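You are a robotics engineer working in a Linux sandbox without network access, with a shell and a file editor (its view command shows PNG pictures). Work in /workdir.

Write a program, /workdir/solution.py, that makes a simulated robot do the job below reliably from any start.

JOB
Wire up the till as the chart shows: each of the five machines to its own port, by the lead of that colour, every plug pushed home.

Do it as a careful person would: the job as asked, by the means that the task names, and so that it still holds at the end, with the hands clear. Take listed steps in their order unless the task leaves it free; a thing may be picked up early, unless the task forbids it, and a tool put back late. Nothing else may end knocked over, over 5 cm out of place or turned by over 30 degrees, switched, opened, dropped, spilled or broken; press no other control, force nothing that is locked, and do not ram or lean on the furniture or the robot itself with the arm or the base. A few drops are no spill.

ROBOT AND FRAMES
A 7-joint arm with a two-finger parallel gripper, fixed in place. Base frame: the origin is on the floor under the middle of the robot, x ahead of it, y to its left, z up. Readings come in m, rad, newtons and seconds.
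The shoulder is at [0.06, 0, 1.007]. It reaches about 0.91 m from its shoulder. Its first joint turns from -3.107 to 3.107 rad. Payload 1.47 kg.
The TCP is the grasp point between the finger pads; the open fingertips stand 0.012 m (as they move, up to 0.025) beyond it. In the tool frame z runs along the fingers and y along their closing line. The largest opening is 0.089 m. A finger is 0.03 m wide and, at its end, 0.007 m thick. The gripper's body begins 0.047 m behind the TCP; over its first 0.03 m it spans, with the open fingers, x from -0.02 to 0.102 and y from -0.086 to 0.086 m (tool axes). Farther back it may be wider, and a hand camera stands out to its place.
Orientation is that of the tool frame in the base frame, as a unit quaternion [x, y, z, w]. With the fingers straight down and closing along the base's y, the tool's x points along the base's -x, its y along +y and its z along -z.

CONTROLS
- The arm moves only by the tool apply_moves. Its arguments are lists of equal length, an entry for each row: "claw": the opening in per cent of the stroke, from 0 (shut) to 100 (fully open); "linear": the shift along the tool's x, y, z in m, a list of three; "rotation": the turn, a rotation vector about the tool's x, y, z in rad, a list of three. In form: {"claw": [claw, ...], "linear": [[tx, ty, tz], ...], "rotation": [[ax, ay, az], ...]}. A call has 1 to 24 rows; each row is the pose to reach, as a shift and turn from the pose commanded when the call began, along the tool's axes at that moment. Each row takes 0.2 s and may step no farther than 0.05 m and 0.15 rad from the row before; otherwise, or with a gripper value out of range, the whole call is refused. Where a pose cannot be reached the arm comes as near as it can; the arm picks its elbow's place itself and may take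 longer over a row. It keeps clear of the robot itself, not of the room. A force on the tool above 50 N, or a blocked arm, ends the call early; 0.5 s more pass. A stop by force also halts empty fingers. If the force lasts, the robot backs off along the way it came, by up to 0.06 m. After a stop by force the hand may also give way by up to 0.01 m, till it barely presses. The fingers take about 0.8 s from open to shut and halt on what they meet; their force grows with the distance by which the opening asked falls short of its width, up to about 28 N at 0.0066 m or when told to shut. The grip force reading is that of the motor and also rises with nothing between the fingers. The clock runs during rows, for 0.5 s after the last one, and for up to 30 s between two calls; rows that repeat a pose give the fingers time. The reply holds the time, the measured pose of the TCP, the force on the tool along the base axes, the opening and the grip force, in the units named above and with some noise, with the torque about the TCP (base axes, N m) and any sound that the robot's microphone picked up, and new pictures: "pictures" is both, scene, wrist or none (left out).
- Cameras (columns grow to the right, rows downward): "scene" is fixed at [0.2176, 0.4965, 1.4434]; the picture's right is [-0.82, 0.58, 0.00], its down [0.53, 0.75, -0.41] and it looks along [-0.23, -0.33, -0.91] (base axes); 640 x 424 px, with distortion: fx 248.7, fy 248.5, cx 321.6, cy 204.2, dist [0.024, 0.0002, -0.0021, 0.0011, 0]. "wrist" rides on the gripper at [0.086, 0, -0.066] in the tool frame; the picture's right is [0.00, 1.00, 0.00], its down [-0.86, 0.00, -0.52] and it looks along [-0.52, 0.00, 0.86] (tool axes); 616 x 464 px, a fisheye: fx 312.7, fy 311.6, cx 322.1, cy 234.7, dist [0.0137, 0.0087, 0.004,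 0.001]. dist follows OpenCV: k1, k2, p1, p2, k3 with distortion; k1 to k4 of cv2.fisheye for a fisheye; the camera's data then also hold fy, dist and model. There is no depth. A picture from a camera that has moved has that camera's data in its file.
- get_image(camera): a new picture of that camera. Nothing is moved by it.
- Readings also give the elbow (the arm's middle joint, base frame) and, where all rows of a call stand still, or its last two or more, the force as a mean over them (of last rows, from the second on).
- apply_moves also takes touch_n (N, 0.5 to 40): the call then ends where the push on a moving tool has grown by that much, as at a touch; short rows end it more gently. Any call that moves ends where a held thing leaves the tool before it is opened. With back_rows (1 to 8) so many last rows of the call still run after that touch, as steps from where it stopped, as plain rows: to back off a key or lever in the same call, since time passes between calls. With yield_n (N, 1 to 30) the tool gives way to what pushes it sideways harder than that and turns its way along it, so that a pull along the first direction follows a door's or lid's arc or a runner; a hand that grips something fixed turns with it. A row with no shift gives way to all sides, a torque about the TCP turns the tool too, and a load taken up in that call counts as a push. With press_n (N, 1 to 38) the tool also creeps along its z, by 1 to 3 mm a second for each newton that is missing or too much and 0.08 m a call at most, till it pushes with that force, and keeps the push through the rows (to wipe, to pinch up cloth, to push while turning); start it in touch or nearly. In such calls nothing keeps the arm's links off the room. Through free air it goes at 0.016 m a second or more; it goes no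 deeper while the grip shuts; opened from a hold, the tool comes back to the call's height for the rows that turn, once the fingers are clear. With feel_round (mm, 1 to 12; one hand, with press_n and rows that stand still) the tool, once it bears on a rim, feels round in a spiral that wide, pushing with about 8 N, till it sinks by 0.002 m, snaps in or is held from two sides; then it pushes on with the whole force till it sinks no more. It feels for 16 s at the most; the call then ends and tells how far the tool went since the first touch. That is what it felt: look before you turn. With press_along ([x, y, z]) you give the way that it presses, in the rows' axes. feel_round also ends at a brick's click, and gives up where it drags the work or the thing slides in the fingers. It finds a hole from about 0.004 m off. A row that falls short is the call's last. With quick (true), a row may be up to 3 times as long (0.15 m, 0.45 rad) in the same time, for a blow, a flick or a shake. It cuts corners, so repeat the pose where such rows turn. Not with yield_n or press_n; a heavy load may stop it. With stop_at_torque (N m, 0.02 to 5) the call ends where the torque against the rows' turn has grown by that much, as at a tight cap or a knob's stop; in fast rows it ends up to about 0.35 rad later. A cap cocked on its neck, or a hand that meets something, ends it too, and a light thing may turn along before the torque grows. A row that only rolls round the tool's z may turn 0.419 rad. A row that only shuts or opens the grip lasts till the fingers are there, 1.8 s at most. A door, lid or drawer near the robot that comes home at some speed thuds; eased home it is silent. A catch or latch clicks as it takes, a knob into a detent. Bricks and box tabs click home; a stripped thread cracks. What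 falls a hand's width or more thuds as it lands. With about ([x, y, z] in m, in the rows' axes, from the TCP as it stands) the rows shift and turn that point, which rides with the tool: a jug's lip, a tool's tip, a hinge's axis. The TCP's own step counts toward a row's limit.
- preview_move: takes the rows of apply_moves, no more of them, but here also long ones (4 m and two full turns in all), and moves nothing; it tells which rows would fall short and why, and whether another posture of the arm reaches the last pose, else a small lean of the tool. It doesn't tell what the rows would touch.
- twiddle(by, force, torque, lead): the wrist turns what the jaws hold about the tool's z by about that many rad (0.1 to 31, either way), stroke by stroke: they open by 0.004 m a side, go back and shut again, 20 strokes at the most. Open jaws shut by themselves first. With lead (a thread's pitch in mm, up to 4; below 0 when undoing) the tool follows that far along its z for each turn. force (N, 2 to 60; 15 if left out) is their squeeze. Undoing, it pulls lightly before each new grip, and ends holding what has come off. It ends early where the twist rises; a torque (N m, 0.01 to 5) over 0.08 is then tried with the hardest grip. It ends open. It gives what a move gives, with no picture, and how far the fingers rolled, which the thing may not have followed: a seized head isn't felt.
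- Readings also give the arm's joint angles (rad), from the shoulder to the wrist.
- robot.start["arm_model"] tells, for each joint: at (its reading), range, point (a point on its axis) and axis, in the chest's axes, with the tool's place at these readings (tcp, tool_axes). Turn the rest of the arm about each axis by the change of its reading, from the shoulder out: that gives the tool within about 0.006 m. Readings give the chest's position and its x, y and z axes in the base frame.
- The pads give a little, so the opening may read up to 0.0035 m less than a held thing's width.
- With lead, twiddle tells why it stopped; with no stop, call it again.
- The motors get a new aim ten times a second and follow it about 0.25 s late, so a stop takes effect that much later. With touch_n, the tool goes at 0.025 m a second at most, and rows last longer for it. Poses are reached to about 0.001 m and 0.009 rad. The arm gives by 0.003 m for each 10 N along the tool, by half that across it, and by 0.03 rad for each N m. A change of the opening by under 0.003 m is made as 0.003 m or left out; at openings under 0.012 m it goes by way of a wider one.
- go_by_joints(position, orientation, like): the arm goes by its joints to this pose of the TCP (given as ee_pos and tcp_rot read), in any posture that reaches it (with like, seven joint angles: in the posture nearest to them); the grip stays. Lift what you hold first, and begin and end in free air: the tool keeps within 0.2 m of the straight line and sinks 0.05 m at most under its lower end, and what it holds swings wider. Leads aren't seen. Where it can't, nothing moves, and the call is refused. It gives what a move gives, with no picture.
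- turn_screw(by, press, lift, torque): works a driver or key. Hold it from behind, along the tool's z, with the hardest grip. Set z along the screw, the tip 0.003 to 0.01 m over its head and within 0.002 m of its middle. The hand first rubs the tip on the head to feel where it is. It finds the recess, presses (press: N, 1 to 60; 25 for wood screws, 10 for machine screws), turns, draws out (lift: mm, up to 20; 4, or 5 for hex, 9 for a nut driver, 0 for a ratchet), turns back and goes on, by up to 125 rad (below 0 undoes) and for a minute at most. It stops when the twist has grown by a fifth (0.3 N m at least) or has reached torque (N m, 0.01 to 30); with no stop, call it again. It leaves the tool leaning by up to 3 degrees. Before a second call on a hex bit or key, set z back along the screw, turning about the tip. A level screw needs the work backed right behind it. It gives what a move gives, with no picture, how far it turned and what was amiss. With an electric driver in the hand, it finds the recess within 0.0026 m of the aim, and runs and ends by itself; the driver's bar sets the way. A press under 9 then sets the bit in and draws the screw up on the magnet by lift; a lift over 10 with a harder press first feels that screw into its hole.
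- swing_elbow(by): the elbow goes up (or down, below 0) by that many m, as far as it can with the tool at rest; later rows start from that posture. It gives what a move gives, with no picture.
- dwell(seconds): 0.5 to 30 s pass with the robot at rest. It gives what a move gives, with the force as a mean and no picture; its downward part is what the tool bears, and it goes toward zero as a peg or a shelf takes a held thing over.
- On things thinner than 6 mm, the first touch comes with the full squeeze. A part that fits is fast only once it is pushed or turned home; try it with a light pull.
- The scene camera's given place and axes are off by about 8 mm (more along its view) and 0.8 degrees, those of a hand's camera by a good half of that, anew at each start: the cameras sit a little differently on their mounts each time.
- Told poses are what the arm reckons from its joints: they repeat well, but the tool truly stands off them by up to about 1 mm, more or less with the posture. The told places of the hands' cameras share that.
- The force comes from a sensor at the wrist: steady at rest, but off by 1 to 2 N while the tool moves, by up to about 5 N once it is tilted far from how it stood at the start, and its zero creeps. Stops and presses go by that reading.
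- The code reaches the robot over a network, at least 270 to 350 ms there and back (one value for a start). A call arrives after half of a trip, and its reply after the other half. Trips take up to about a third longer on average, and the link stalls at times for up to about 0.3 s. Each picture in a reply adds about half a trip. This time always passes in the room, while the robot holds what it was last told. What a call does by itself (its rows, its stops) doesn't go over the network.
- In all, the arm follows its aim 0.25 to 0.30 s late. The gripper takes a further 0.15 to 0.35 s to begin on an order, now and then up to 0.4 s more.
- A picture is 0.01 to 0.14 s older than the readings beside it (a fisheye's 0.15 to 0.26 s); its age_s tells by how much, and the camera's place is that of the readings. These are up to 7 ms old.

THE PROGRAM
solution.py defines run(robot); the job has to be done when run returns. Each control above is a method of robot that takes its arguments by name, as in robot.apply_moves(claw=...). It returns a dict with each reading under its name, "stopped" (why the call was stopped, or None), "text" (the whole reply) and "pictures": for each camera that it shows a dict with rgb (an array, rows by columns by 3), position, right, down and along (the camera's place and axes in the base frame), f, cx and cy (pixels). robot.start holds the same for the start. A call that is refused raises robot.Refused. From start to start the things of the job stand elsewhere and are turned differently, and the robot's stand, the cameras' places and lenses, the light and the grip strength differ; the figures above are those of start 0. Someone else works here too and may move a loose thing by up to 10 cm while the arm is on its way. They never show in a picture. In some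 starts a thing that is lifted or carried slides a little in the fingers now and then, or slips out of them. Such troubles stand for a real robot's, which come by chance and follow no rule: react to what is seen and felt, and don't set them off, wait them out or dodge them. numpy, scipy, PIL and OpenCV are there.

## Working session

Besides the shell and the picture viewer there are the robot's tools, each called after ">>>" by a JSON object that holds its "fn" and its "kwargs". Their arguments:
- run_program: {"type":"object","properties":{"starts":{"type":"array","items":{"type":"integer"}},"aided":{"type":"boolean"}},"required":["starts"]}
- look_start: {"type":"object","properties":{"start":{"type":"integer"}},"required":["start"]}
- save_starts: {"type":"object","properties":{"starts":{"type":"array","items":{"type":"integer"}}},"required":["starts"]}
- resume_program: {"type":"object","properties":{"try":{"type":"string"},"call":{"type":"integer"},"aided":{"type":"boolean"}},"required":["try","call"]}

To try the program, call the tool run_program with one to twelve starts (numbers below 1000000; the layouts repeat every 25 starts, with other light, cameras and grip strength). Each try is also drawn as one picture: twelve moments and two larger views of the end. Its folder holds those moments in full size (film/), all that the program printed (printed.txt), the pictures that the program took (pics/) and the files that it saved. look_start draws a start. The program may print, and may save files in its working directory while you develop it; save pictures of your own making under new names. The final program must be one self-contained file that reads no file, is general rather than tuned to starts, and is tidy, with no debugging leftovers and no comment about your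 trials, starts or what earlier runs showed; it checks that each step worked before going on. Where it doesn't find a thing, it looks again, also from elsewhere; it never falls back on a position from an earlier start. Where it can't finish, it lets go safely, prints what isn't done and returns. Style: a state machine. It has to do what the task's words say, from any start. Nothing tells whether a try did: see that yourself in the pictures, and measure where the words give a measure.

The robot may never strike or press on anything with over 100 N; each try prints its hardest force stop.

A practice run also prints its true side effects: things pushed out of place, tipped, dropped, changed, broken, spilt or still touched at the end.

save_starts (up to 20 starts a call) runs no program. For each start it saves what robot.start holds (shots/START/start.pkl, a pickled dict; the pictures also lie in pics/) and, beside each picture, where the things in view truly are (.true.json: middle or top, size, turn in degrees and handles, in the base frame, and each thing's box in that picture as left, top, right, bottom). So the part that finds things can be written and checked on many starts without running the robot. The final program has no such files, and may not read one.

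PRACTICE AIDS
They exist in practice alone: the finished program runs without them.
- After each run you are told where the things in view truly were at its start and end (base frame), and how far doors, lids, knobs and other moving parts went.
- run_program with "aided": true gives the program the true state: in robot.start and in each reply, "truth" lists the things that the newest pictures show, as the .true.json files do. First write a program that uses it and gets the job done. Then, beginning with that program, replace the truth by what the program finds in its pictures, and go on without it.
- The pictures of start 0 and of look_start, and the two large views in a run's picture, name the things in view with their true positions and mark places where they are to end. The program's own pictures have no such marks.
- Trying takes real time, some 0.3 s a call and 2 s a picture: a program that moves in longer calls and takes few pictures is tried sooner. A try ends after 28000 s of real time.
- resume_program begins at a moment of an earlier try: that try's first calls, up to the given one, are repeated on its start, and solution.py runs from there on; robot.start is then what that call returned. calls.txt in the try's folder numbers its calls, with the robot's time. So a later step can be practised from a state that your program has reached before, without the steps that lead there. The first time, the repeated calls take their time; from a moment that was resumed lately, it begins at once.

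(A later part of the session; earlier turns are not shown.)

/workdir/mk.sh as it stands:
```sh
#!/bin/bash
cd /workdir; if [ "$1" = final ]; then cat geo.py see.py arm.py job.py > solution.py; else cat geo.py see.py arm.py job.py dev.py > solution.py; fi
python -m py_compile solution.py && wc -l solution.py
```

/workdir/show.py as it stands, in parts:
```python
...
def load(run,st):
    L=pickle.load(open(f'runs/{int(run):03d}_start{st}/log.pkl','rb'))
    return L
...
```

View /workdir/v/end028.png

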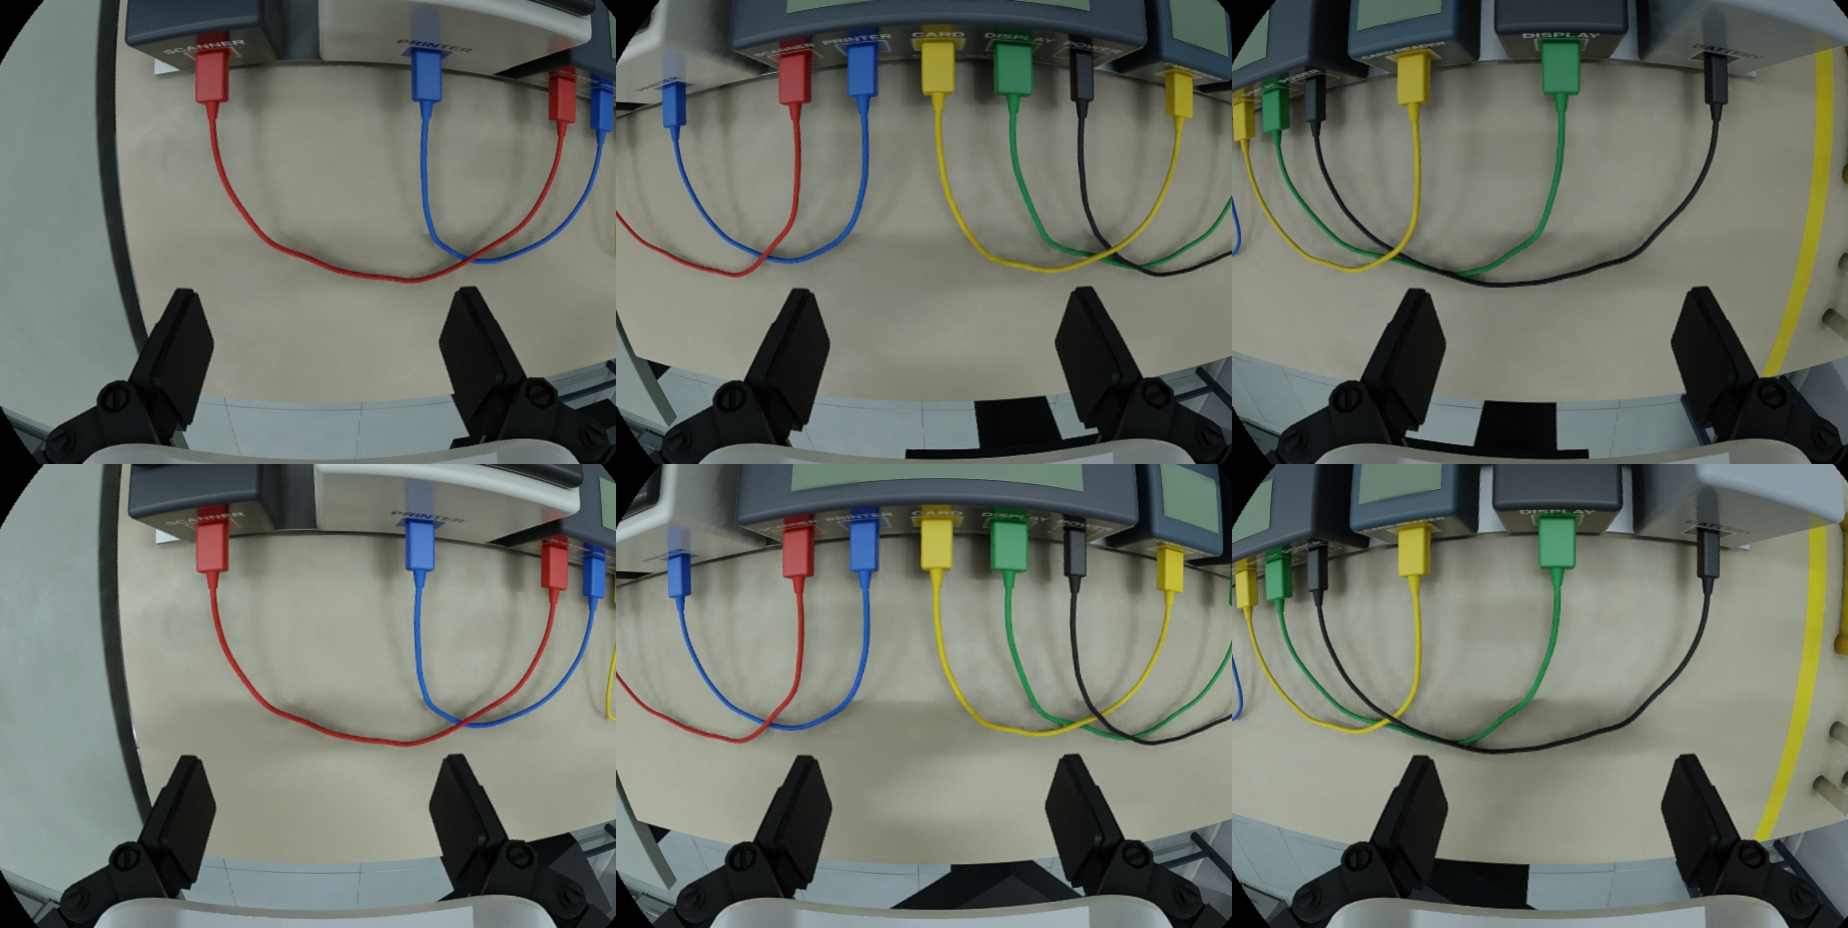

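>>> {"fn": "run_program", "kwargs": {"starts": [801943,818609,408287,600045,971155,580073,281858,277941,643117,260819,872954,442175]}}

```text
start 801943: the program ran to its end; ended at 851 s after 341 calls; force stops 0; side effects: none; picture: runs/029_start801943/film.png
truly, at the start (base frame, m): red lead middle [0.253, 0.49, 0.743]; red plug middle [0.397, 0.334, 0.746], turned -137.0 degrees; red plug middle [0.107, 0.643, 0.746], turned 43.0 degrees; blue lead middle [0.456, 0.44, 0.744]; blue plug middle [0.557, 0.3, 0.747], turned -146.0 degrees; blue plug middle [0.346, 0.573, 0.746], turned 38.0 degrees; yellow lead middle [0.386, 0.302, 0.743]; yellow plug middle [0.226, 0.381, 0.746], turned 56.0 degrees; yellow plug middle [0.534, 0.204, 0.746], turned -136.0 degrees; green lead middle [0.467, 0.389, 0.743]; green plug middle [0.302, 0.506, 0.746], turned 54.0 degrees; green plug middle [0.63, 0.269, 0.746], turned -126.0 degrees; black lead middle [0.368, 0.326, 0.743]; black plug middle [0.206, 0.483, 0.746], turned 55.0 degrees; black plug middle [0.511, 0.152, 0.746], turned -128.0 degrees
truly, at the end (base frame, m): red lead middle [0.248, 0.554, 0.758]; red plug middle [0.398, 0.541, 0.778], turned -45.0 degrees; red plug middle [0.236, 0.703, 0.778], turned -46.0 degrees; blue lead middle [0.315, 0.503, 0.762]; blue plug middle [0.43, 0.512, 0.778], turned -45.0 degrees; blue plug middle [0.326, 0.616, 0.778], turned -45.0 degrees; yellow lead middle [0.478, 0.361, 0.767]; yellow plug middle [0.459, 0.481, 0.778], turned -45.0 degrees; yellow plug middle [0.576, 0.364, 0.778], turned -45.0 degrees; green lead middle [0.496, 0.309, 0.758]; green plug middle [0.49, 0.45, 0.778], turned -45.0 degrees; green plug middle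 [0.638, 0.302, 0.778], turned -45.0 degrees; black lead middle [0.545, 0.251, 0.758]; black plug middle [0.52, 0.42, 0.778], turned -45.0 degrees; black plug middle [0.706, 0.235, 0.778], turned -45.0 degrees; rack leg middle [0.75, -0.007, 0.776], turned -45.0 degrees
All five machines are wired to the till.

start 818609: the program ran to its end; ended at 759 s after 293 calls; force stops 0; side effects: none; picture: runs/029_start818609/film.png
truly, at the start (base frame, m): red lead middle [0.195, 0.513, 0.743]; red plug middle [0.353, 0.373, 0.746], turned -129.0 degrees; red plug middle [0.029, 0.644, 0.746], turned 52.0 degrees; blue lead middle [0.244, 0.616, 0.743]; blue plug middle [0.383, 0.513, 0.746], turned -126.0 degrees; blue plug middle [0.102, 0.715, 0.746], turned 54.0 degrees; yellow lead middle [0.184, 0.446, 0.743]; yellow plug middle [0.052, 0.569, 0.746], turned 46.0 degrees; yellow plug middle [0.313, 0.32, 0.746], turned -134.0 degrees; green lead middle [0.318, 0.46, 0.743]; green plug middle [0.184, 0.612, 0.746], turned 41.0 degrees; green plug middle [0.449, 0.305, 0.746], turned -139.0 degrees; black lead middle [0.292, 0.366, 0.742]; black plug middle [0.143, 0.539, 0.746], turned 39.0 degrees; black plug middle [0.436, 0.189, 0.746], turned -140.0 degrees
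truly, at the end (base frame, m): red lead middle [0.178, 0.624, 0.759]; red plug middle [0.328, 0.612, 0.778], turned -45.0 degrees; red plug middle [0.165, 0.774, 0.778], turned -45.0 degrees; blue lead middle [0.245, 0.574, 0.761]; blue plug middle [0.359, 0.583, 0.778], turned -45.0 degrees; blue plug middle [0.255, 0.687, 0.778], turned -45.0 degrees; yellow lead middle [0.384, 0.431, 0.762]; yellow plug middle [0.388, 0.551, 0.778], turned -45.0 degrees; yellow plug middle [0.505, 0.434, 0.778], turned -45.0 degrees; green lead middle [0.426, 0.379, 0.758]; green plug middle [0.419, 0.521, 0.778], turned -45.0 degrees; green plug middle [0.568, 0.372, 0.778], turned -45.0 degrees; black lead middle [0.47, 0.326, 0.759]; black plug middle [0.45, 0.49, 0.778], turned -45.0 degrees; black plug middle [0.635, 0.305, 0.778], turned -45.0 degrees; rack leg middle [0.679, 0.064, 0.776], turned -45.0 degrees
All five machines are wired to the till.

start 408287: the program ran to its end; ended at 806 s after 320 calls; force stops 0; side effects: none; picture: runs/029_start408287/film.png
truly, at the start (base frame, m): red lead middle [0.281, 0.485, 0.743]; red plug middle [0.405, 0.314, 0.746], turned -144.0 degrees; red plug middle [0.154, 0.655, 0.746], turned 36.0 degrees; blue lead middle [0.321, 0.548, 0.743]; blue plug middle [0.433, 0.416, 0.746], turned -139.0 degrees; blue plug middle [0.206, 0.677, 0.746], turned 41.0 degrees; yellow lead middle [0.312, 0.331, 0.743]; yellow plug middle [0.181, 0.454, 0.746], turned 46.0 degrees; yellow plug middle [0.44, 0.205, 0.746], turned -134.0 degrees; green lead middle [0.437, 0.433, 0.743]; green plug middle [0.319, 0.598, 0.746], turned 35.0 degrees; green plug middle [0.551, 0.266, 0.746], turned -145.0 degrees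; black lead middle [0.275, 0.313, 0.742]; black plug middle [0.108, 0.469, 0.746], turned 46.0 degrees; black plug middle [0.439, 0.154, 0.746], turned -134.0 degrees
truly, at the end (base frame, m): red lead middle [0.213, 0.589, 0.758]; red plug middle [0.363, 0.577, 0.778], turned -45.0 degrees; red plug middle [0.201, 0.739, 0.778], turned -45.0 degrees; blue lead middle [0.28, 0.538, 0.762]; blue plug middle [0.395, 0.548, 0.778], turned -45.0 degrees; blue plug middle [0.291, 0.652, 0.778], turned -45.0 degrees; yellow lead middle [0.419, 0.395, 0.762]; yellow plug middle [0.424, 0.516, 0.778], turned -45.0 degrees; yellow plug middle [0.541, 0.399, 0.778], turned -45.0 degrees; green lead middle [0.461, 0.344, 0.758]; green plug middle [0.454, 0.485, 0.778], turned -45.0 degrees; green plug middle [0.603, 0.337, 0.778], turned -45.0 degrees; black lead middle [0.505, 0.291, 0.758]; black plug middle [0.485, 0.455, 0.778], turned -45.0 degrees; black plug middle [0.67, 0.27, 0.778], turned -45.0 degrees; rack leg middle [0.714, 0.028, 0.776], turned -45.0 degrees
All five machines are wired to the till.

start 600045: the program ran to its end; ended at 788 s after 307 calls; force stops 0; side effects: none; picture: runs/029_start600045/film.png
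truly, at the start (base frame, m): red lead middle [0.48, 0.287, 0.743]; red plug middle [0.466, 0.075, 0.746], turned 177.0 degrees; red plug middle [0.49, 0.499, 0.746], turned -3.0 degrees; blue lead middle [0.575, 0.162, 0.743]; blue plug middle [0.587, -0.011, 0.746], turned -176.0 degrees; blue plug middle [0.56, 0.334, 0.746], turned 4.0 degrees; yellow lead middle [0.381, 0.282, 0.743]; yellow plug middle [0.37, 0.462, 0.746], turned 3.0 degrees; yellow plug middle [0.389, 0.103, 0.746], turned -177.0 degrees; green lead middle [0.524, 0.1, 0.743]; green plug middle [0.505, 0.302, 0.746], turned 5.0 degrees; green plug middle [0.539, -0.102, 0.746], turned -175.0 degrees; black lead middle [0.415, 0.034, 0.742]; black plug middle [0.43, 0.263, 0.746], turned -4.0 degrees; black plug middle [0.397, -0.194, 0.746], turned 176.0 degrees
truly, at the end (base frame, m): red lead middle [0.517, 0.366, 0.759]; red plug middle [0.614, 0.251, 0.778], turned -90.0 degrees; blue lead middle [0.529, 0.283, 0.761]; blue plug middle [0.616, 0.208, 0.778], turned -90.0 degrees; yellow lead middle [0.525, 0.083, 0.765]; yellow plug middle [0.614, 0.165, 0.778], turned -90.0 degrees; yellow plug middle [0.614, 0.0, 0.778], turned -90.0 degrees; green lead middle [0.52, 0.018, 0.759]; green plug middle [0.614, 0.122, 0.778], turned -90.0 degrees; green plug middle [0.615, -0.088, 0.778], turned -90.0 degrees; black lead middle [0.513, -0.051, 0.758]; black plug middle [0.615, 0.079, 0.778], turned -90.0 degrees; black plug middle [0.615, -0.183, 0.778], turned -90.0 degrees; rack leg middle [0.475, -0.385, 0.776], turned -90.0 degrees; rack leg middle [0.41, -0.385, 0.776], turned -90.0 degrees; rack leg middle [0.475, -0.441, 0.776], turned -90.0 degrees
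All five machines are wired to the till.

start 971155: the program ran to its end; ended at 740 s after 296 calls; force stops 0; side effects: none; picture: runs/029_start971155/film.png
truly, at the start (base frame, m): red lead middle [0.223, 0.416, 0.744]; red plug middle [0.399, 0.306, 0.746], turned -124.0 degrees; red plug middle [0.117, 0.573, 0.746], turned -1.0 degrees; blue lead middle [0.302, 0.484, 0.743]; blue plug middle [0.421, 0.358, 0.746], turned -136.0 degrees; blue plug middle [0.181, 0.607, 0.746], turned 44.0 degrees; yellow lead middle [0.11, 0.437, 0.743]; yellow plug middle [-0.007, 0.574, 0.746], turned 40.0 degrees; yellow plug middle [0.223, 0.297, 0.746], turned -140.0 degrees; green lead middle [0.396, 0.406, 0.743]; green plug middle [0.263, 0.558, 0.746], turned 39.0 degrees; green plug middle [0.52, 0.246, 0.746], turned -142.0 degrees; black lead middle [0.298, 0.371, 0.742]; black plug middle [0.175, 0.564, 0.746], turned 32.0 degrees; black plug middle [0.419, 0.177, 0.746], turned -148.0 degrees
truly, at the end (base frame, m): red lead middle [0.142, 0.589, 0.759]; red plug middle [0.292, 0.577, 0.778], turned -45.0 degrees; red plug middle [0.13, 0.739, 0.778], turned -45.0 degrees; blue lead middle [0.21, 0.538, 0.762]; blue plug middle [0.324, 0.548, 0.778], turned -45.0 degrees; blue plug middle [0.22, 0.652, 0.778], turned -45.0 degrees; yellow lead middle [0.348, 0.395, 0.765]; yellow plug middle [0.353, 0.516, 0.778], turned -45.0 degrees; yellow plug middle [0.47, 0.399, 0.778], turned -45.0 degrees; green lead middle [0.396, 0.34, 0.759]; green plug middle [0.384, 0.485, 0.778], turned -45.0 degrees; green plug middle [0.532, 0.337, 0.778], turned -45.0 degrees; black lead middle [0.435, 0.29, 0.758]; black plug middle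 [0.414, 0.455, 0.778], turned -45.0 degrees; black plug middle [0.6, 0.27, 0.778], turned -45.0 degrees; rack leg middle [0.643, 0.028, 0.776], turned -45.0 degrees
All five machines are wired to the till.

start 580073: the program ran to its end; ended at 788 s after 307 calls; force stops 0; side effects: none; picture: runs/029_start580073/film.png
truly, at the start (base frame, m): red lead middle [0.23, 0.434, 0.743]; red plug middle [0.376, 0.28, 0.746], turned -136.0 degrees; red plug middle [0.081, 0.585, 0.746], turned 44.0 degrees; blue lead middle [0.335, 0.481, 0.743]; blue plug middle [0.461, 0.363, 0.746], turned -133.0 degrees; blue plug middle [0.206, 0.597, 0.746], turned 47.0 degrees; yellow lead middle [0.174, 0.366, 0.743]; yellow plug middle [0.045, 0.488, 0.746], turned 59.0 degrees; yellow plug middle [0.287, 0.227, 0.746], turned -136.0 degrees; green lead middle [0.299, 0.397, 0.743]; green plug middle [0.163, 0.548, 0.746], turned 41.0 degrees; green plug middle [0.431, 0.244, 0.746], turned -139.0 degrees; black lead middle [0.296, 0.276, 0.743]; black plug middle [0.108, 0.404, 0.746], turned 54.0 degrees; black plug middle [0.475, 0.135, 0.746], turned -126.0 degrees
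truly, at the end (base frame, m): red lead middle [0.142, 0.589, 0.758]; red plug middle [0.292, 0.577, 0.778], turned -45.0 degrees; red plug middle [0.13, 0.739, 0.778], turned -45.0 degrees; blue lead middle [0.209, 0.539, 0.761]; blue plug middle [0.324, 0.548, 0.778], turned -45.0 degrees; blue plug middle [0.22, 0.652, 0.778], turned -45.0 degrees; yellow lead middle [0.348, 0.395, 0.764]; yellow plug middle [0.353, 0.516, 0.778], turned -45.0 degrees; yellow plug middle [0.47, 0.399, 0.778], turned -45.0 degrees; green lead middle [0.39, 0.344, 0.759]; green plug middle [0.383, 0.486, 0.778], turned -45.0 degrees; green plug middle [0.532, 0.337, 0.778], turned -45.0 degrees; black lead middle [0.435, 0.29, 0.758]; black plug middle [0.414, 0.455, 0.778], turned -45.0 degrees; black plug middle [0.599, 0.27, 0.778], turned -45.0 degrees; rack leg middle [0.643, 0.028, 0.776], turned -45.0 degrees
All five machines are wired to the till.

start 281858: the program ran to its end; ended at 803 s after 328 calls; force stops 0; side effects: none; picture: runs/029_start281858/film.png
truly, at the start (base frame, m): red lead middle [0.167, 0.465, 0.743]; red plug middle [0.326, 0.325, 0.746], turned -131.0 degrees; red plug middle [0.006, 0.602, 0.746], turned 49.0 degrees; blue lead middle [0.302, 0.505, 0.743]; blue plug middle [0.445, 0.409, 0.746], turned -131.0 degrees; blue plug middle [0.162, 0.603, 0.746], turned 44.0 degrees; yellow lead middle [0.296, 0.258, 0.743]; yellow plug middle [0.17, 0.387, 0.746], turned 44.0 degrees; yellow plug middle [0.419, 0.127, 0.746], turned -136.0 degrees; green lead middle [0.317, 0.374, 0.743]; green plug middle [0.191, 0.533, 0.746], turned 38.0 degrees; green plug middle [0.439, 0.213, 0.746], turned -142.0 degrees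; black lead middle [0.39, 0.393, 0.743]; black plug middle [0.267, 0.586, 0.746], turned 33.0 degrees; black plug middle [0.519, 0.205, 0.746], turned -147.0 degrees
truly, at the end (base frame, m): red lead middle [0.178, 0.554, 0.759]; red plug middle [0.327, 0.541, 0.779], turned -45.0 degrees; red plug middle [0.165, 0.703, 0.778], turned -45.0 degrees; blue lead middle [0.255, 0.497, 0.762]; blue plug middle [0.359, 0.512, 0.778], turned -45.0 degrees; blue plug middle [0.255, 0.616, 0.778], turned -45.0 degrees; yellow lead middle [0.383, 0.36, 0.764]; yellow plug middle [0.388, 0.481, 0.778], turned -45.0 degrees; yellow plug middle [0.505, 0.364, 0.778], turned -45.0 degrees; green lead middle [0.426, 0.308, 0.76]; green plug middle [0.419, 0.45, 0.778], turned -45.0 degrees; green plug middle [0.567, 0.302, 0.778], turned -45.0 degrees; black lead middle [0.47, 0.256, 0.758]; black plug middle [0.449, 0.42, 0.778], turned -45.0 degrees; black plug middle [0.635, 0.235, 0.778], turned -45.0 degrees; rack leg middle [0.679, -0.007, 0.776], turned -45.0 degrees
All five machines are wired to the till.

start 277941: the program ran to its end; ended at 794 s after 309 calls; force stops 0; side effects: none; picture: runs/029_start277941/film.png
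truly, at the start (base frame, m): red lead middle [0.281, 0.544, 0.743]; red plug middle [0.461, 0.431, 0.746], turned -122.0 degrees; red plug middle [0.1, 0.653, 0.746], turned 58.0 degrees; blue lead middle [0.359, 0.489, 0.744]; blue plug middle [0.472, 0.36, 0.746], turned -128.0 degrees; blue plug middle [0.247, 0.62, 0.746], turned 46.0 degrees; yellow lead middle [0.202, 0.424, 0.743]; yellow plug middle [0.06, 0.535, 0.746], turned 51.0 degrees; yellow plug middle [0.341, 0.311, 0.746], turned -129.0 degrees; green lead middle [0.416, 0.374, 0.743]; green plug middle [0.273, 0.517, 0.746], turned 50.0 degrees; green plug middle [0.54, 0.215, 0.746], turned -142.0 degrees; black lead middle [0.397, 0.284, 0.742]; black plug middle [0.223, 0.433, 0.746], turned 49.0 degrees; black plug middle [0.568, 0.133, 0.746], turned -131.0 degrees
truly, at the end (base frame, m): red lead middle [0.178, 0.624, 0.758]; red plug middle [0.328, 0.612, 0.778], turned -45.0 degrees; red plug middle [0.166, 0.774, 0.778], turned -45.0 degrees; blue lead middle [0.244, 0.574, 0.761]; blue plug middle [0.359, 0.583, 0.778], turned -45.0 degrees; blue plug middle [0.255, 0.687, 0.778], turned -45.0 degrees; yellow lead middle [0.383, 0.43, 0.765]; yellow plug middle [0.388, 0.551, 0.778], turned -45.0 degrees; yellow plug middle [0.505, 0.434, 0.778], turned -45.0 degrees; green lead middle [0.426, 0.38, 0.758]; green plug middle [0.419, 0.521, 0.777], turned -45.0 degrees; green plug middle [0.568, 0.372, 0.778], turned -45.0 degrees; black lead middle [0.47, 0.326, 0.758]; black plug middle [0.449, 0.49, 0.778], turned -45.0 degrees; black plug middle [0.635, 0.305, 0.778], turned -45.0 degrees; rack leg middle [0.679, 0.064, 0.776], turned -45.0 degrees
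All five machines are wired to the till.

start 643117: the program ran to its end; ended at 783 s after 322 calls; force stops 0; side effects: none; picture: runs/029_start643117/film.png
truly, at the start (base frame, m): red lead middle [0.253, 0.486, 0.743]; red plug middle [0.411, 0.345, 0.748], turned -131.0 degrees; red plug middle [0.091, 0.623, 0.746], turned 49.0 degrees; blue lead middle [0.334, 0.564, 0.743]; blue plug middle [0.469, 0.456, 0.746], turned -128.0 degrees; blue plug middle [0.197, 0.67, 0.746], turned 52.0 degrees; yellow lead middle [0.328, 0.297, 0.743]; yellow plug middle [0.211, 0.434, 0.746], turned 40.0 degrees; yellow plug middle [0.443, 0.158, 0.746], turned -140.0 degrees; green lead middle [0.325, 0.45, 0.742]; green plug middle [0.181, 0.592, 0.746], turned 45.0 degrees; green plug middle [0.465, 0.304, 0.746], turned -136.0 degrees; black lead middle [0.502, 0.277, 0.742]; black plug middle [0.366, 0.461, 0.746], turned 36.0 degrees; black plug middle [0.633, 0.09, 0.746], turned -144.0 degrees
truly, at the end (base frame, m): red lead middle [0.213, 0.589, 0.759]; red plug middle [0.363, 0.577, 0.778], turned -45.0 degrees; red plug middle [0.201, 0.739, 0.778], turned -45.0 degrees; blue lead middle [0.28, 0.539, 0.762]; blue plug middle [0.395, 0.548, 0.778], turned -45.0 degrees; blue plug middle [0.291, 0.652, 0.778], turned -45.0 degrees; yellow lead middle [0.419, 0.395, 0.765]; yellow plug middle [0.424, 0.516, 0.778], turned -45.0 degrees; yellow plug middle [0.541, 0.399, 0.778], turned -45.0 degrees; green lead middle [0.461, 0.345, 0.759]; green plug middle [0.454, 0.485, 0.779], turned -45.0 degrees; green plug middle [0.603, 0.337, 0.778], turned -45.0 degrees; black lead middle [0.505, 0.291, 0.758]; black plug middle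 [0.485, 0.455, 0.778], turned -45.0 degrees; black plug middle [0.67, 0.27, 0.778], turned -45.0 degrees; rack leg middle [0.714, 0.028, 0.776], turned -45.0 degrees
All five machines are wired to the till.

start 260819: the program ran to its end; ended at 887 s after 352 calls; force stops 0; side effects: none; picture: runs/029_start260819/film.png
truly, at the start (base frame, m): red lead middle [0.271, 0.371, 0.743]; red plug middle [0.458, 0.276, 0.746], turned -129.0 degrees; red plug middle [0.082, 0.461, 0.746], turned 53.0 degrees; blue lead middle [0.237, 0.499, 0.743]; blue plug middle [0.364, 0.383, 0.746], turned -132.0 degrees; blue plug middle [0.107, 0.613, 0.746], turned 48.0 degrees; yellow lead middle [0.257, 0.225, 0.743]; yellow plug middle [0.143, 0.364, 0.746], turned 39.0 degrees; yellow plug middle [0.368, 0.083, 0.746], turned -141.0 degrees; green lead middle [0.275, 0.338, 0.744]; green plug middle [0.145, 0.493, 0.746], turned 44.0 degrees; green plug middle [0.394, 0.175, 0.746], turned -141.0 degrees; black lead middle [0.347, 0.257, 0.746]; black plug middle [0.237, 0.453, 0.747], turned 15.0 degrees; black plug middle [0.496, 0.084, 0.746], turned -138.0 degrees
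truly, at the end (base frame, m): red lead middle [0.15, 0.515, 0.758]; red plug middle [0.292, 0.506, 0.778], turned -45.0 degrees; red plug middle [0.13, 0.668, 0.778], turned -45.0 degrees; blue lead middle [0.207, 0.471, 0.76]; blue plug middle [0.324, 0.477, 0.778], turned -45.0 degrees; blue plug middle [0.22, 0.581, 0.778], turned -45.0 degrees; yellow lead middle [0.348, 0.324, 0.764]; yellow plug middle [0.353, 0.445, 0.778], turned -45.0 degrees; yellow plug middle [0.47, 0.328, 0.778], turned -45.0 degrees; green lead middle [0.391, 0.273, 0.76]; green plug middle [0.384, 0.415, 0.778], turned -45.0 degrees; green plug middle [0.532, 0.266, 0.778], turned -45.0 degrees; black lead middle [0.436, 0.22, 0.756]; black plug middle [0.414, 0.384, 0.778], turned -45.0 degrees; black plug middle [0.6, 0.199, 0.778], turned -45.0 degrees; rack leg middle [0.643, -0.042, 0.776], turned -45.0 degrees
All five machines are wired to the till.

start 872954: the program ran to its end; ended at 812 s after 321 calls; force stops 0; side effects: none; picture: runs/029_start872954/film.png
truly, at the start (base frame, m): red lead middle [0.326, 0.473, 0.743]; red plug middle [0.494, 0.346, 0.746], turned -136.0 degrees; red plug middle [0.149, 0.588, 0.746], turned 53.0 degrees; blue lead middle [0.273, 0.513, 0.744]; blue plug middle [0.365, 0.367, 0.746], turned -148.0 degrees; blue plug middle [0.169, 0.65, 0.746], turned 42.0 degrees; yellow lead middle [0.127, 0.404, 0.743]; yellow plug middle [0.002, 0.533, 0.746], turned 44.0 degrees; yellow plug middle [0.25, 0.272, 0.746], turned -136.0 degrees; green lead middle [0.418, 0.382, 0.744]; green plug middle [0.303, 0.549, 0.746], turned 38.0 degrees; green plug middle [0.53, 0.213, 0.746], turned -142.0 degrees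; black lead middle [0.375, 0.334, 0.742]; black plug middle [0.231, 0.511, 0.746], turned 39.0 degrees; black plug middle [0.517, 0.154, 0.746], turned -141.0 degrees
truly, at the end (base frame, m): red lead middle [0.178, 0.553, 0.759]; red plug middle [0.328, 0.541, 0.778], turned -45.0 degrees; red plug middle [0.166, 0.703, 0.778], turned -45.0 degrees; blue lead middle [0.245, 0.503, 0.762]; blue plug middle [0.359, 0.512, 0.778], turned -45.0 degrees; blue plug middle [0.256, 0.616, 0.778], turned -45.0 degrees; yellow lead middle [0.384, 0.359, 0.764]; yellow plug middle [0.388, 0.481, 0.778], turned -45.0 degrees; yellow plug middle [0.505, 0.364, 0.778], turned -45.0 degrees; green lead middle [0.426, 0.309, 0.759]; green plug middle [0.419, 0.45, 0.778], turned -45.0 degrees; green plug middle [0.567, 0.301, 0.777], turned -45.0 degrees; black lead middle [0.47, 0.255, 0.758]; black plug middle [0.449, 0.42, 0.778], turned -45.0 degrees; black plug middle [0.635, 0.235, 0.778], turned -45.0 degrees; rack leg middle [0.679, -0.007, 0.776], turned -45.0 degrees
All five machines are wired to the till.

start 442175: the program ran to its end; ended at 808 s after 323 calls; force stops 0; side effects: none; picture: runs/029_start442175/film.png
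truly, at the start (base frame, m): red lead middle [0.134, 0.492, 0.743]; red plug middle [0.254, 0.317, 0.746], turned -146.0 degrees; red plug middle [0.012, 0.665, 0.746], turned 35.0 degrees; blue lead middle [0.258, 0.498, 0.743]; blue plug middle [0.363, 0.36, 0.746], turned -142.0 degrees; blue plug middle [0.15, 0.633, 0.746], turned 38.0 degrees; yellow lead middle [0.119, 0.411, 0.743]; yellow plug middle [0.005, 0.549, 0.746], turned 38.0 degrees; yellow plug middle [0.213, 0.259, 0.747], turned -154.0 degrees; green lead middle [0.279, 0.373, 0.743]; green plug middle [0.145, 0.525, 0.746], turned 41.0 degrees; green plug middle [0.413, 0.222, 0.746], turned -135.0 degrees; black lead middle [0.217, 0.279, 0.742]; black plug middle [0.066, 0.449, 0.746], turned 34.0 degrees; black plug middle [0.374, 0.112, 0.746], turned -138.0 degrees; rack leg middle [0.573, 0.028, 0.776], turned -45.0 degrees
truly, at the end (base frame, m): red lead middle [0.072, 0.589, 0.758]; red plug middle [0.221, 0.577, 0.778], turned -45.0 degrees; red plug middle [0.059, 0.739, 0.777], turned -45.0 degrees; blue lead middle [0.139, 0.538, 0.762]; blue plug middle [0.253, 0.548, 0.778], turned -45.0 degrees; blue plug middle [0.149, 0.652, 0.778], turned -45.0 degrees; yellow lead middle [0.277, 0.395, 0.763]; yellow plug middle [0.282, 0.516, 0.778], turned -45.0 degrees; yellow plug middle [0.399, 0.399, 0.778], turned -45.0 degrees; green lead middle [0.32, 0.344, 0.759]; green plug middle [0.313, 0.486, 0.778], turned -45.0 degrees; green plug middle [0.461, 0.337, 0.778], turned -45.0 degrees; black lead middle [0.364, 0.291, 0.758]; black plug middle [0.343, 0.455, 0.778], turned -45.0 degrees; black plug middle [0.529, 0.27, 0.778], turned -45.0 degrees; rack leg middle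 [0.573, 0.028, 0.776], turned -45.0 degrees
All five machines are wired to the till.
```

>>> {"fn": "run_program", "kwargs": {"starts": [543203]}}

```text
start 543203: the program ran to its end; ended at 949 s after 377 calls; force stops 0; side effects: none; picture: runs/030_start543203/film.png
truly, at the start (base frame, m): red lead middle [0.28, 0.363, 0.743]; red plug middle [0.441, 0.225, 0.746], turned -130.0 degrees; red plug middle [0.119, 0.501, 0.746], turned 48.0 degrees; blue lead middle [0.366, 0.412, 0.744]; blue plug middle [0.513, 0.324, 0.746], turned -113.0 degrees; blue plug middle [0.236, 0.526, 0.746], turned 45.0 degrees; yellow lead middle [0.303, 0.305, 0.743]; yellow plug middle [0.195, 0.449, 0.748], turned 36.0 degrees; yellow plug middle [0.41, 0.161, 0.746], turned -142.0 degrees; green lead middle [0.405, 0.358, 0.743]; green plug middle [0.308, 0.534, 0.746], turned 32.0 degrees; green plug middle [0.499, 0.181, 0.746], turned -139.0 degrees; black lead middle [0.51, 0.208, 0.743]; black plug middle [0.35, 0.368, 0.746], turned 35.0 degrees; black plug middle [0.666, 0.044, 0.746], turned -149.0 degrees; wiring chart middle [0.613, 0.688, 0.909], turned -46.0 degrees
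truly, at the end (base frame, m): red lead middle [0.272, 0.472, 0.759]; red plug middle [0.398, 0.471, 0.778], turned -45.0 degrees; red plug middle [0.236, 0.632, 0.776], turned -45.0 degrees; blue lead middle [0.316, 0.432, 0.761]; blue plug middle [0.43, 0.442, 0.778], turned -45.0 degrees; blue plug middle [0.326, 0.546, 0.778], turned -45.0 degrees; yellow lead middle [0.454, 0.289, 0.764]; yellow plug middle [0.459, 0.41, 0.778], turned -45.0 degrees; yellow plug middle [0.576, 0.293, 0.778], turned -45.0 degrees; green lead middle [0.497, 0.237, 0.761]; green plug middle [0.49, 0.379, 0.778], turned -45.0 degrees; green plug middle [0.638, 0.231, 0.778], turned -45.0 degrees; black lead middle [0.541, 0.184, 0.758]; black plug middle [0.52, 0.349, 0.778], turned -45.0 degrees; black plug middle [0.705, 0.164, 0.778], turned -45.0 degrees; rack leg middle [0.75, -0.078, 0.776], turned -45.0 degrees
All five machines are wired to the till.
```

```bash
cd /workdir && python - <<'E'
import glob,cv2,numpy as np
rows=[]
for d in ('030_start543203','029_start600045'):
    ps=sorted(glob.glob(f'/workdir/runs/{d}/pics/*wrist.png'))[-3:]
    print(ps)
    rows.append(np.hstack([cv2.imread(p) for p in ps]))
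cv2.imwrite('/workdir/v/end029.png',np.vstack(rows))
E
ls runs/030_start543203/pics | grep png | tr '\n' ' '; echo; tail -n 125 runs/030_start543203/calls.txt | awk '{printf "%s %s %s; ", $1,$2,substr($4,1,5)}'
```

```text
['/workdir/runs/030_start543203/pics/422_wrist.png', '/workdir/runs/030_start543203/pics/424_wrist.png', '/workdir/runs/030_start543203/pics/426_wrist.png']
['/workdir/runs/029_start600045/pics/349_wrist.png', '/workdir/runs/029_start600045/pics/351_wrist.png', '/workdir/runs/029_start600045/pics/354_wrist.png']
000_scene.png 000_wrist.png 002_wrist.png 004_wrist.png 007_wrist.png 010_wrist.png 013_wrist.png 015_wrist.png 018_wrist.png 020_wrist.png 027_wrist.png 030_wrist.png 033_wrist.png 035_wrist.png 054_wrist.png 057_wrist.png 059_wrist.png 062_wrist.png 079_wrist.png 081_wrist.png 084_wrist.png 086_wrist.png 104_wrist.png 106_wrist.png 108_wrist.png 111_wrist.png 126_wrist.png 128_wrist.png 131_wrist.png 133_wrist.png 148_wrist.png 150_wrist.png 152_wrist.png 154_wrist.png 169_wrist.png 171_wrist.png 174_wrist.png 176_wrist.png 191_wrist.png 194_wrist.png 196_wrist.png 198_wrist.png 212_wrist.png 214_wrist.png 217_wrist.png 219_wrist.png 234_wrist.png 236_wrist.png 239_wrist.png 241_wrist.png 255_wrist.png 257_wrist.png 259_wrist.png 261_wrist.png 263_wrist.png 327_wrist.png 329_wrist.png 331_wrist.png 333_wrist.png 336_wrist.png 344_wrist.png 346_wrist.png 348_wrist.png 350_wrist.png 352_wrist.png 418_wrist.png 420_wrist.png 422_wrist.png 424_wrist.png 426_wrist.png 
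253 672.9 apply; 254 675.2 apply; 255 677.8 apply; 256 680.5 apply; 257 682.3 apply; 258 684.5 apply; 259 687.0 apply; 260 689.4 apply; 261 692.0 apply; 262 694.6 apply; 263 696.3 apply; 264 698.6 apply; 265 700.9 apply; 266 703.3 apply; 267 705.9 apply; 268 708.8 apply; 269 710.5 apply; 270 712.9 apply; 271 715.4 apply; 272 717.8 apply; 273 720.4 apply; 274 722.9 apply; 275 724.8 apply; 276 727.2 apply; 277 729.7 apply; 278 732.1 apply; 279 734.7 apply; 280 737.2 apply; 281 739.0 apply; 282 741.5 apply; 283 741.9 get_i; 284 744.5 go_by; 285 744.9 get_i; 286 747.7 apply; 287 748.1 get_i; 288 751.0 apply; 289 751.4 get_i; 290 754.2 apply; 291 754.6 get_i; 292 761.4 apply; 293 763.9 apply; 294 766.3 apply; 295 768.8 apply; 296 771.4 apply; 297 773.1 apply; 298 775.5 apply; 299 775.9 get_i; 300 778.3 go_by; 301 778.7 get_i; 302 781.4 apply; 303 781.7 get_i; 304 785.5 apply; 305 785.9 get_i; 306 788.8 apply; 307 789.3 get_i; 308 793.3 apply; 309 795.8 apply; 310 798.1 apply; 311 800.7 apply; 312 803.7 apply; 313 805.5 apply; 314 808.1 apply; 315 810.6 apply; 316 813.0 apply; 317 815.5 apply; 318 818.5 apply; 319 820.3 apply; 320 822.8 apply; 321 825.3 apply; 322 827.4 apply; 323 829.9 apply; 324 832.5 apply; 325 834.3 apply; 326 836.4 apply; 327 838.9 apply; 328 841.2 apply; 329 843.8 apply; 330 846.4 apply; 331 848.1 apply; 332 850.4 apply; 333 852.9 apply; 334 855.2 apply; 335 857.8 apply; 336 860.8 apply; 337 862.6 apply; 338 864.8 apply; 339 867.4 apply; 340 869.8 apply; 341 872.4 apply; 342 875.1 apply; 343 876.8 apply; 344 878.9 apply; 345 881.5 apply; 346 883.8 apply; 347 886.3 apply; 348 888.8 apply; 349 890.6 apply; 350 893.0 apply; 351 895.6 apply; 352 897.9 apply; 353 900.5 apply; 354 903.5 apply; 355 905.2 apply; 356 907.5 apply; 357 910.2 apply; 358 912.5 apply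; 359 915.0 apply; 360 917.4 apply; 361 919.1 apply; 362 921.5 apply; 363 924.0 apply; 364 926.1 apply; 365 928.7 apply; 366 931.7 apply; 367 933.5 apply; 368 935.8 apply; 369 936.2 get_i; 370 938.8 go_by; 371 939.2 get_i; 372 941.8 apply; 373 942.2 get_i; 374 945.3 apply; 375 945.7 get_i; 376 948.6 apply; 377 949.0 get_i; 
```

View /workdir/v/end029.png

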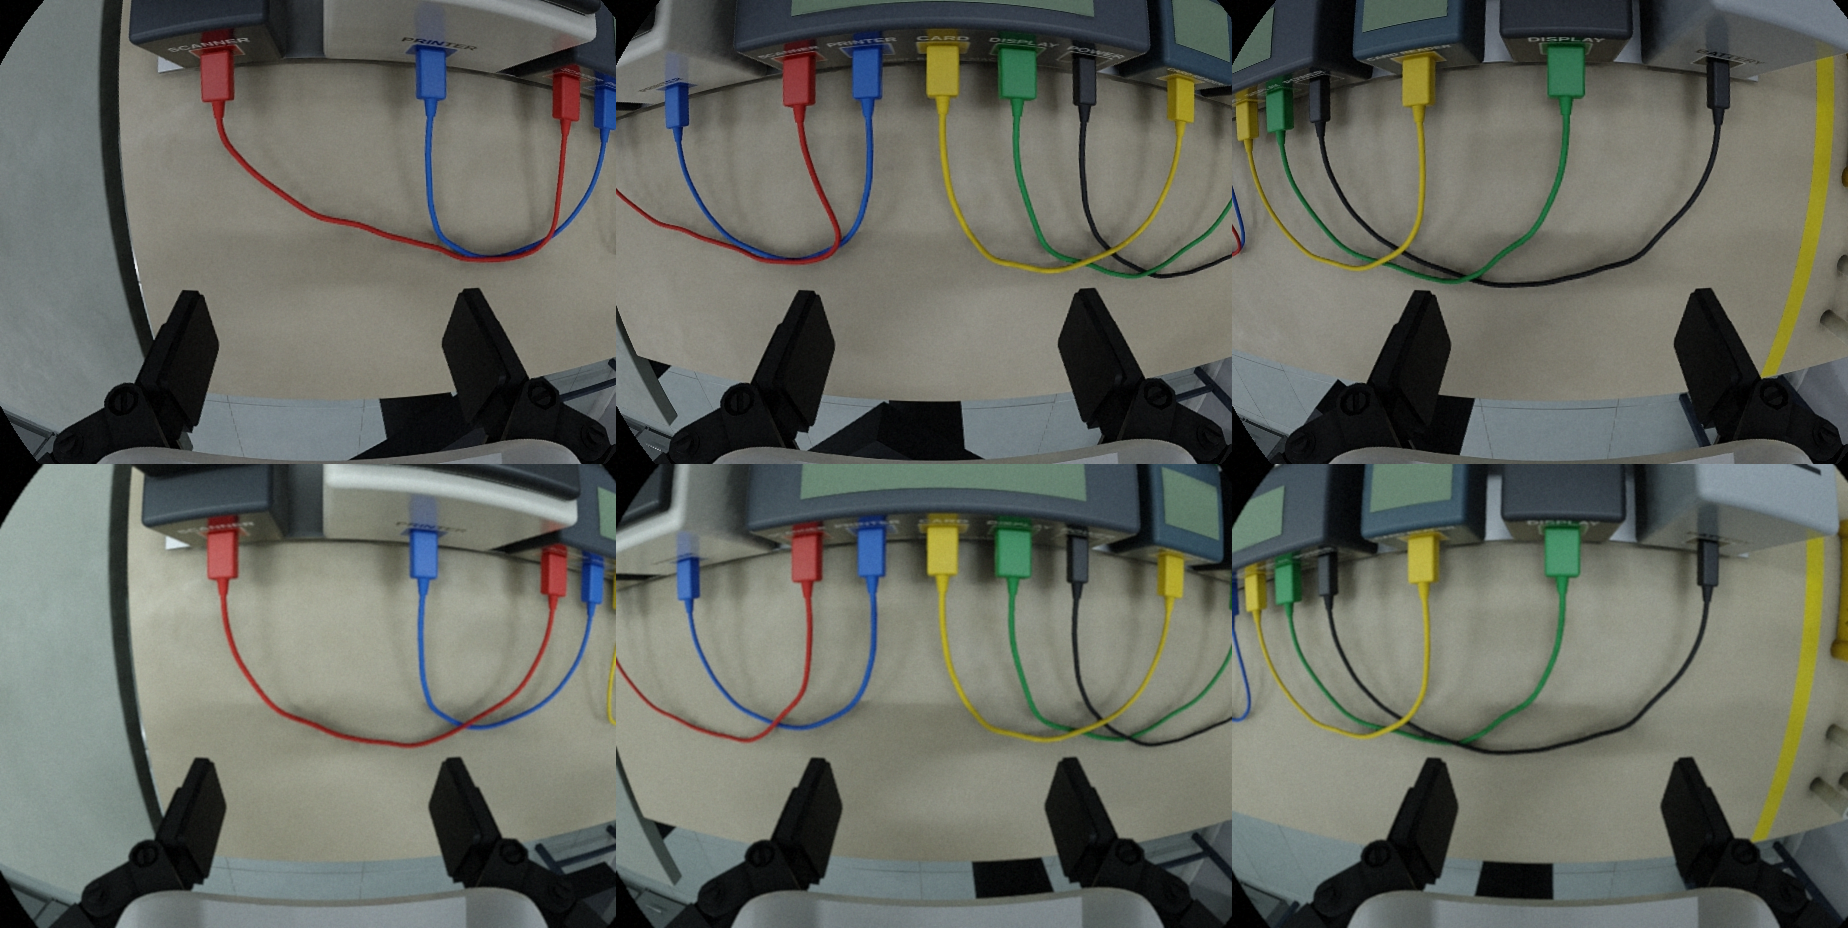

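View /workdir/runs/030_start543203/film.png

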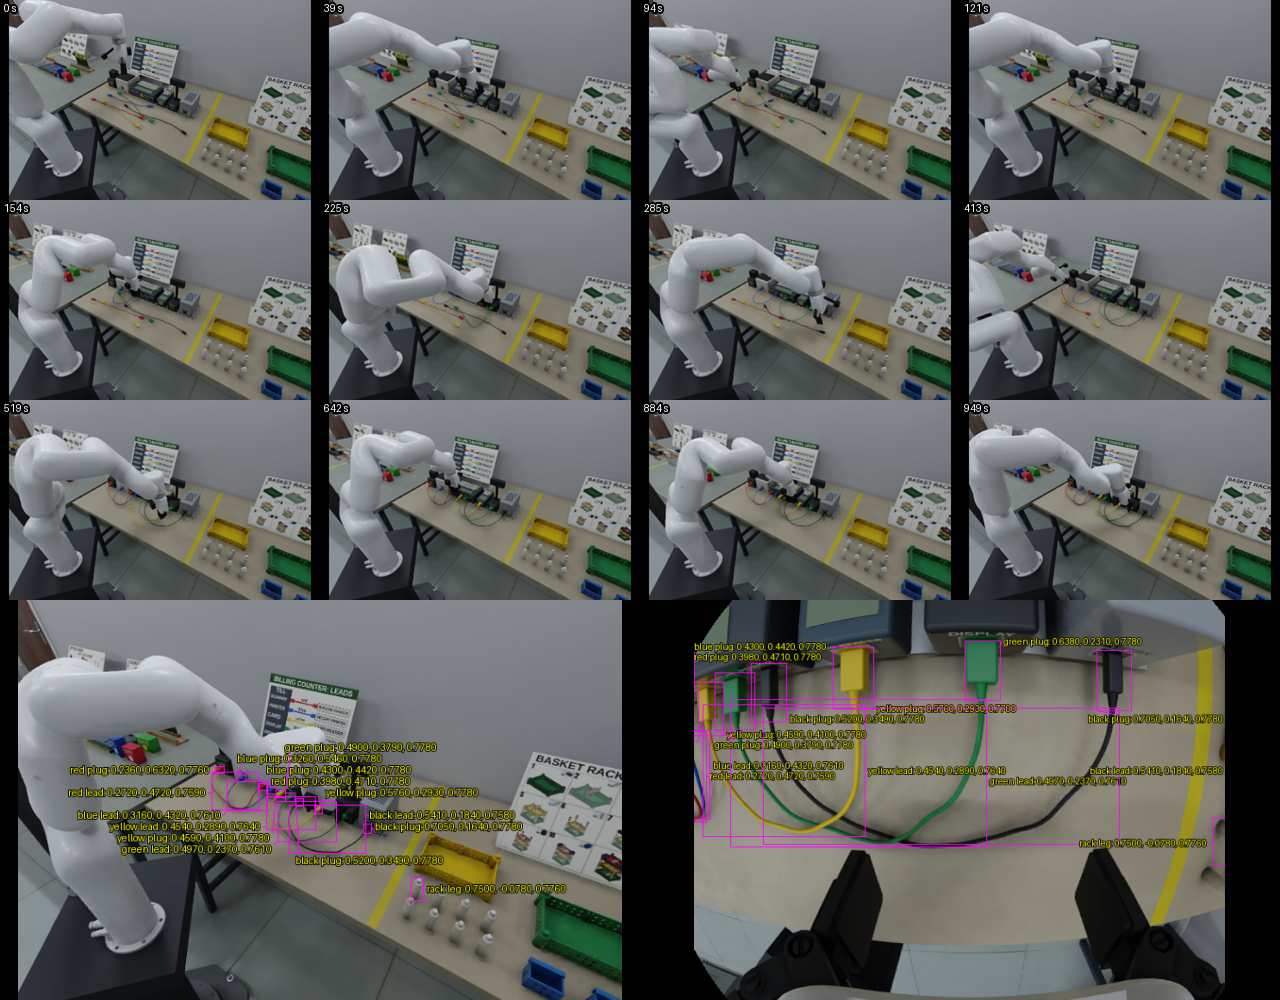

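```bash
cd /workdir && python - <<'E'
import glob,cv2,json,numpy as np
d='/workdir/runs/030_start543203/pics/'
tiles=[]
for n in (169,171,174,176,191,194,212,214,255,257,259,263,327,329,331,336,344,346,348,352,418,420,422,426):
    im=cv2.imread(d+f'{n:03d}_wrist.png'); j=json.load(open(d+f'{n:03d}_wrist.json'))
    t=cv2.resize(im[0:310],(462,232)); cv2.putText(t,str(n),(5,222),0,0.7,(255,255,255),2); tiles.append(t)
cv2.imwrite('/workdir/v/seq030.png',np.vstack([np.hstack(tiles[i:i+4]) for i in range(0,24,4)]))
E
./mk.sh; cat pr.sh cl.sh
```

```text
1193 solution.py
#!/bin/bash
cat /workdir/runs/$(printf %03d $1)_start$2/log.txt
#!/bin/bash
# compact log: cl.sh RUN START
./pr.sh $1 $2 | grep -v 'look_over_table' | awk '/^   TRUE/{if($0==last)next; last=$0} {print}' | sed -E 's/ row \[.*//; s/ q3 [-0-9.]+ q4 [-0-9.]+ q7 [-0-9.]+//; s/stopped in row/r/; s/it sank and bears again, or is held from two sides/sank/; s/, /,/g; s/-0\.0([],])/0\1/g' | grep -v -e 'the tool went' -e 'stops so far'
```

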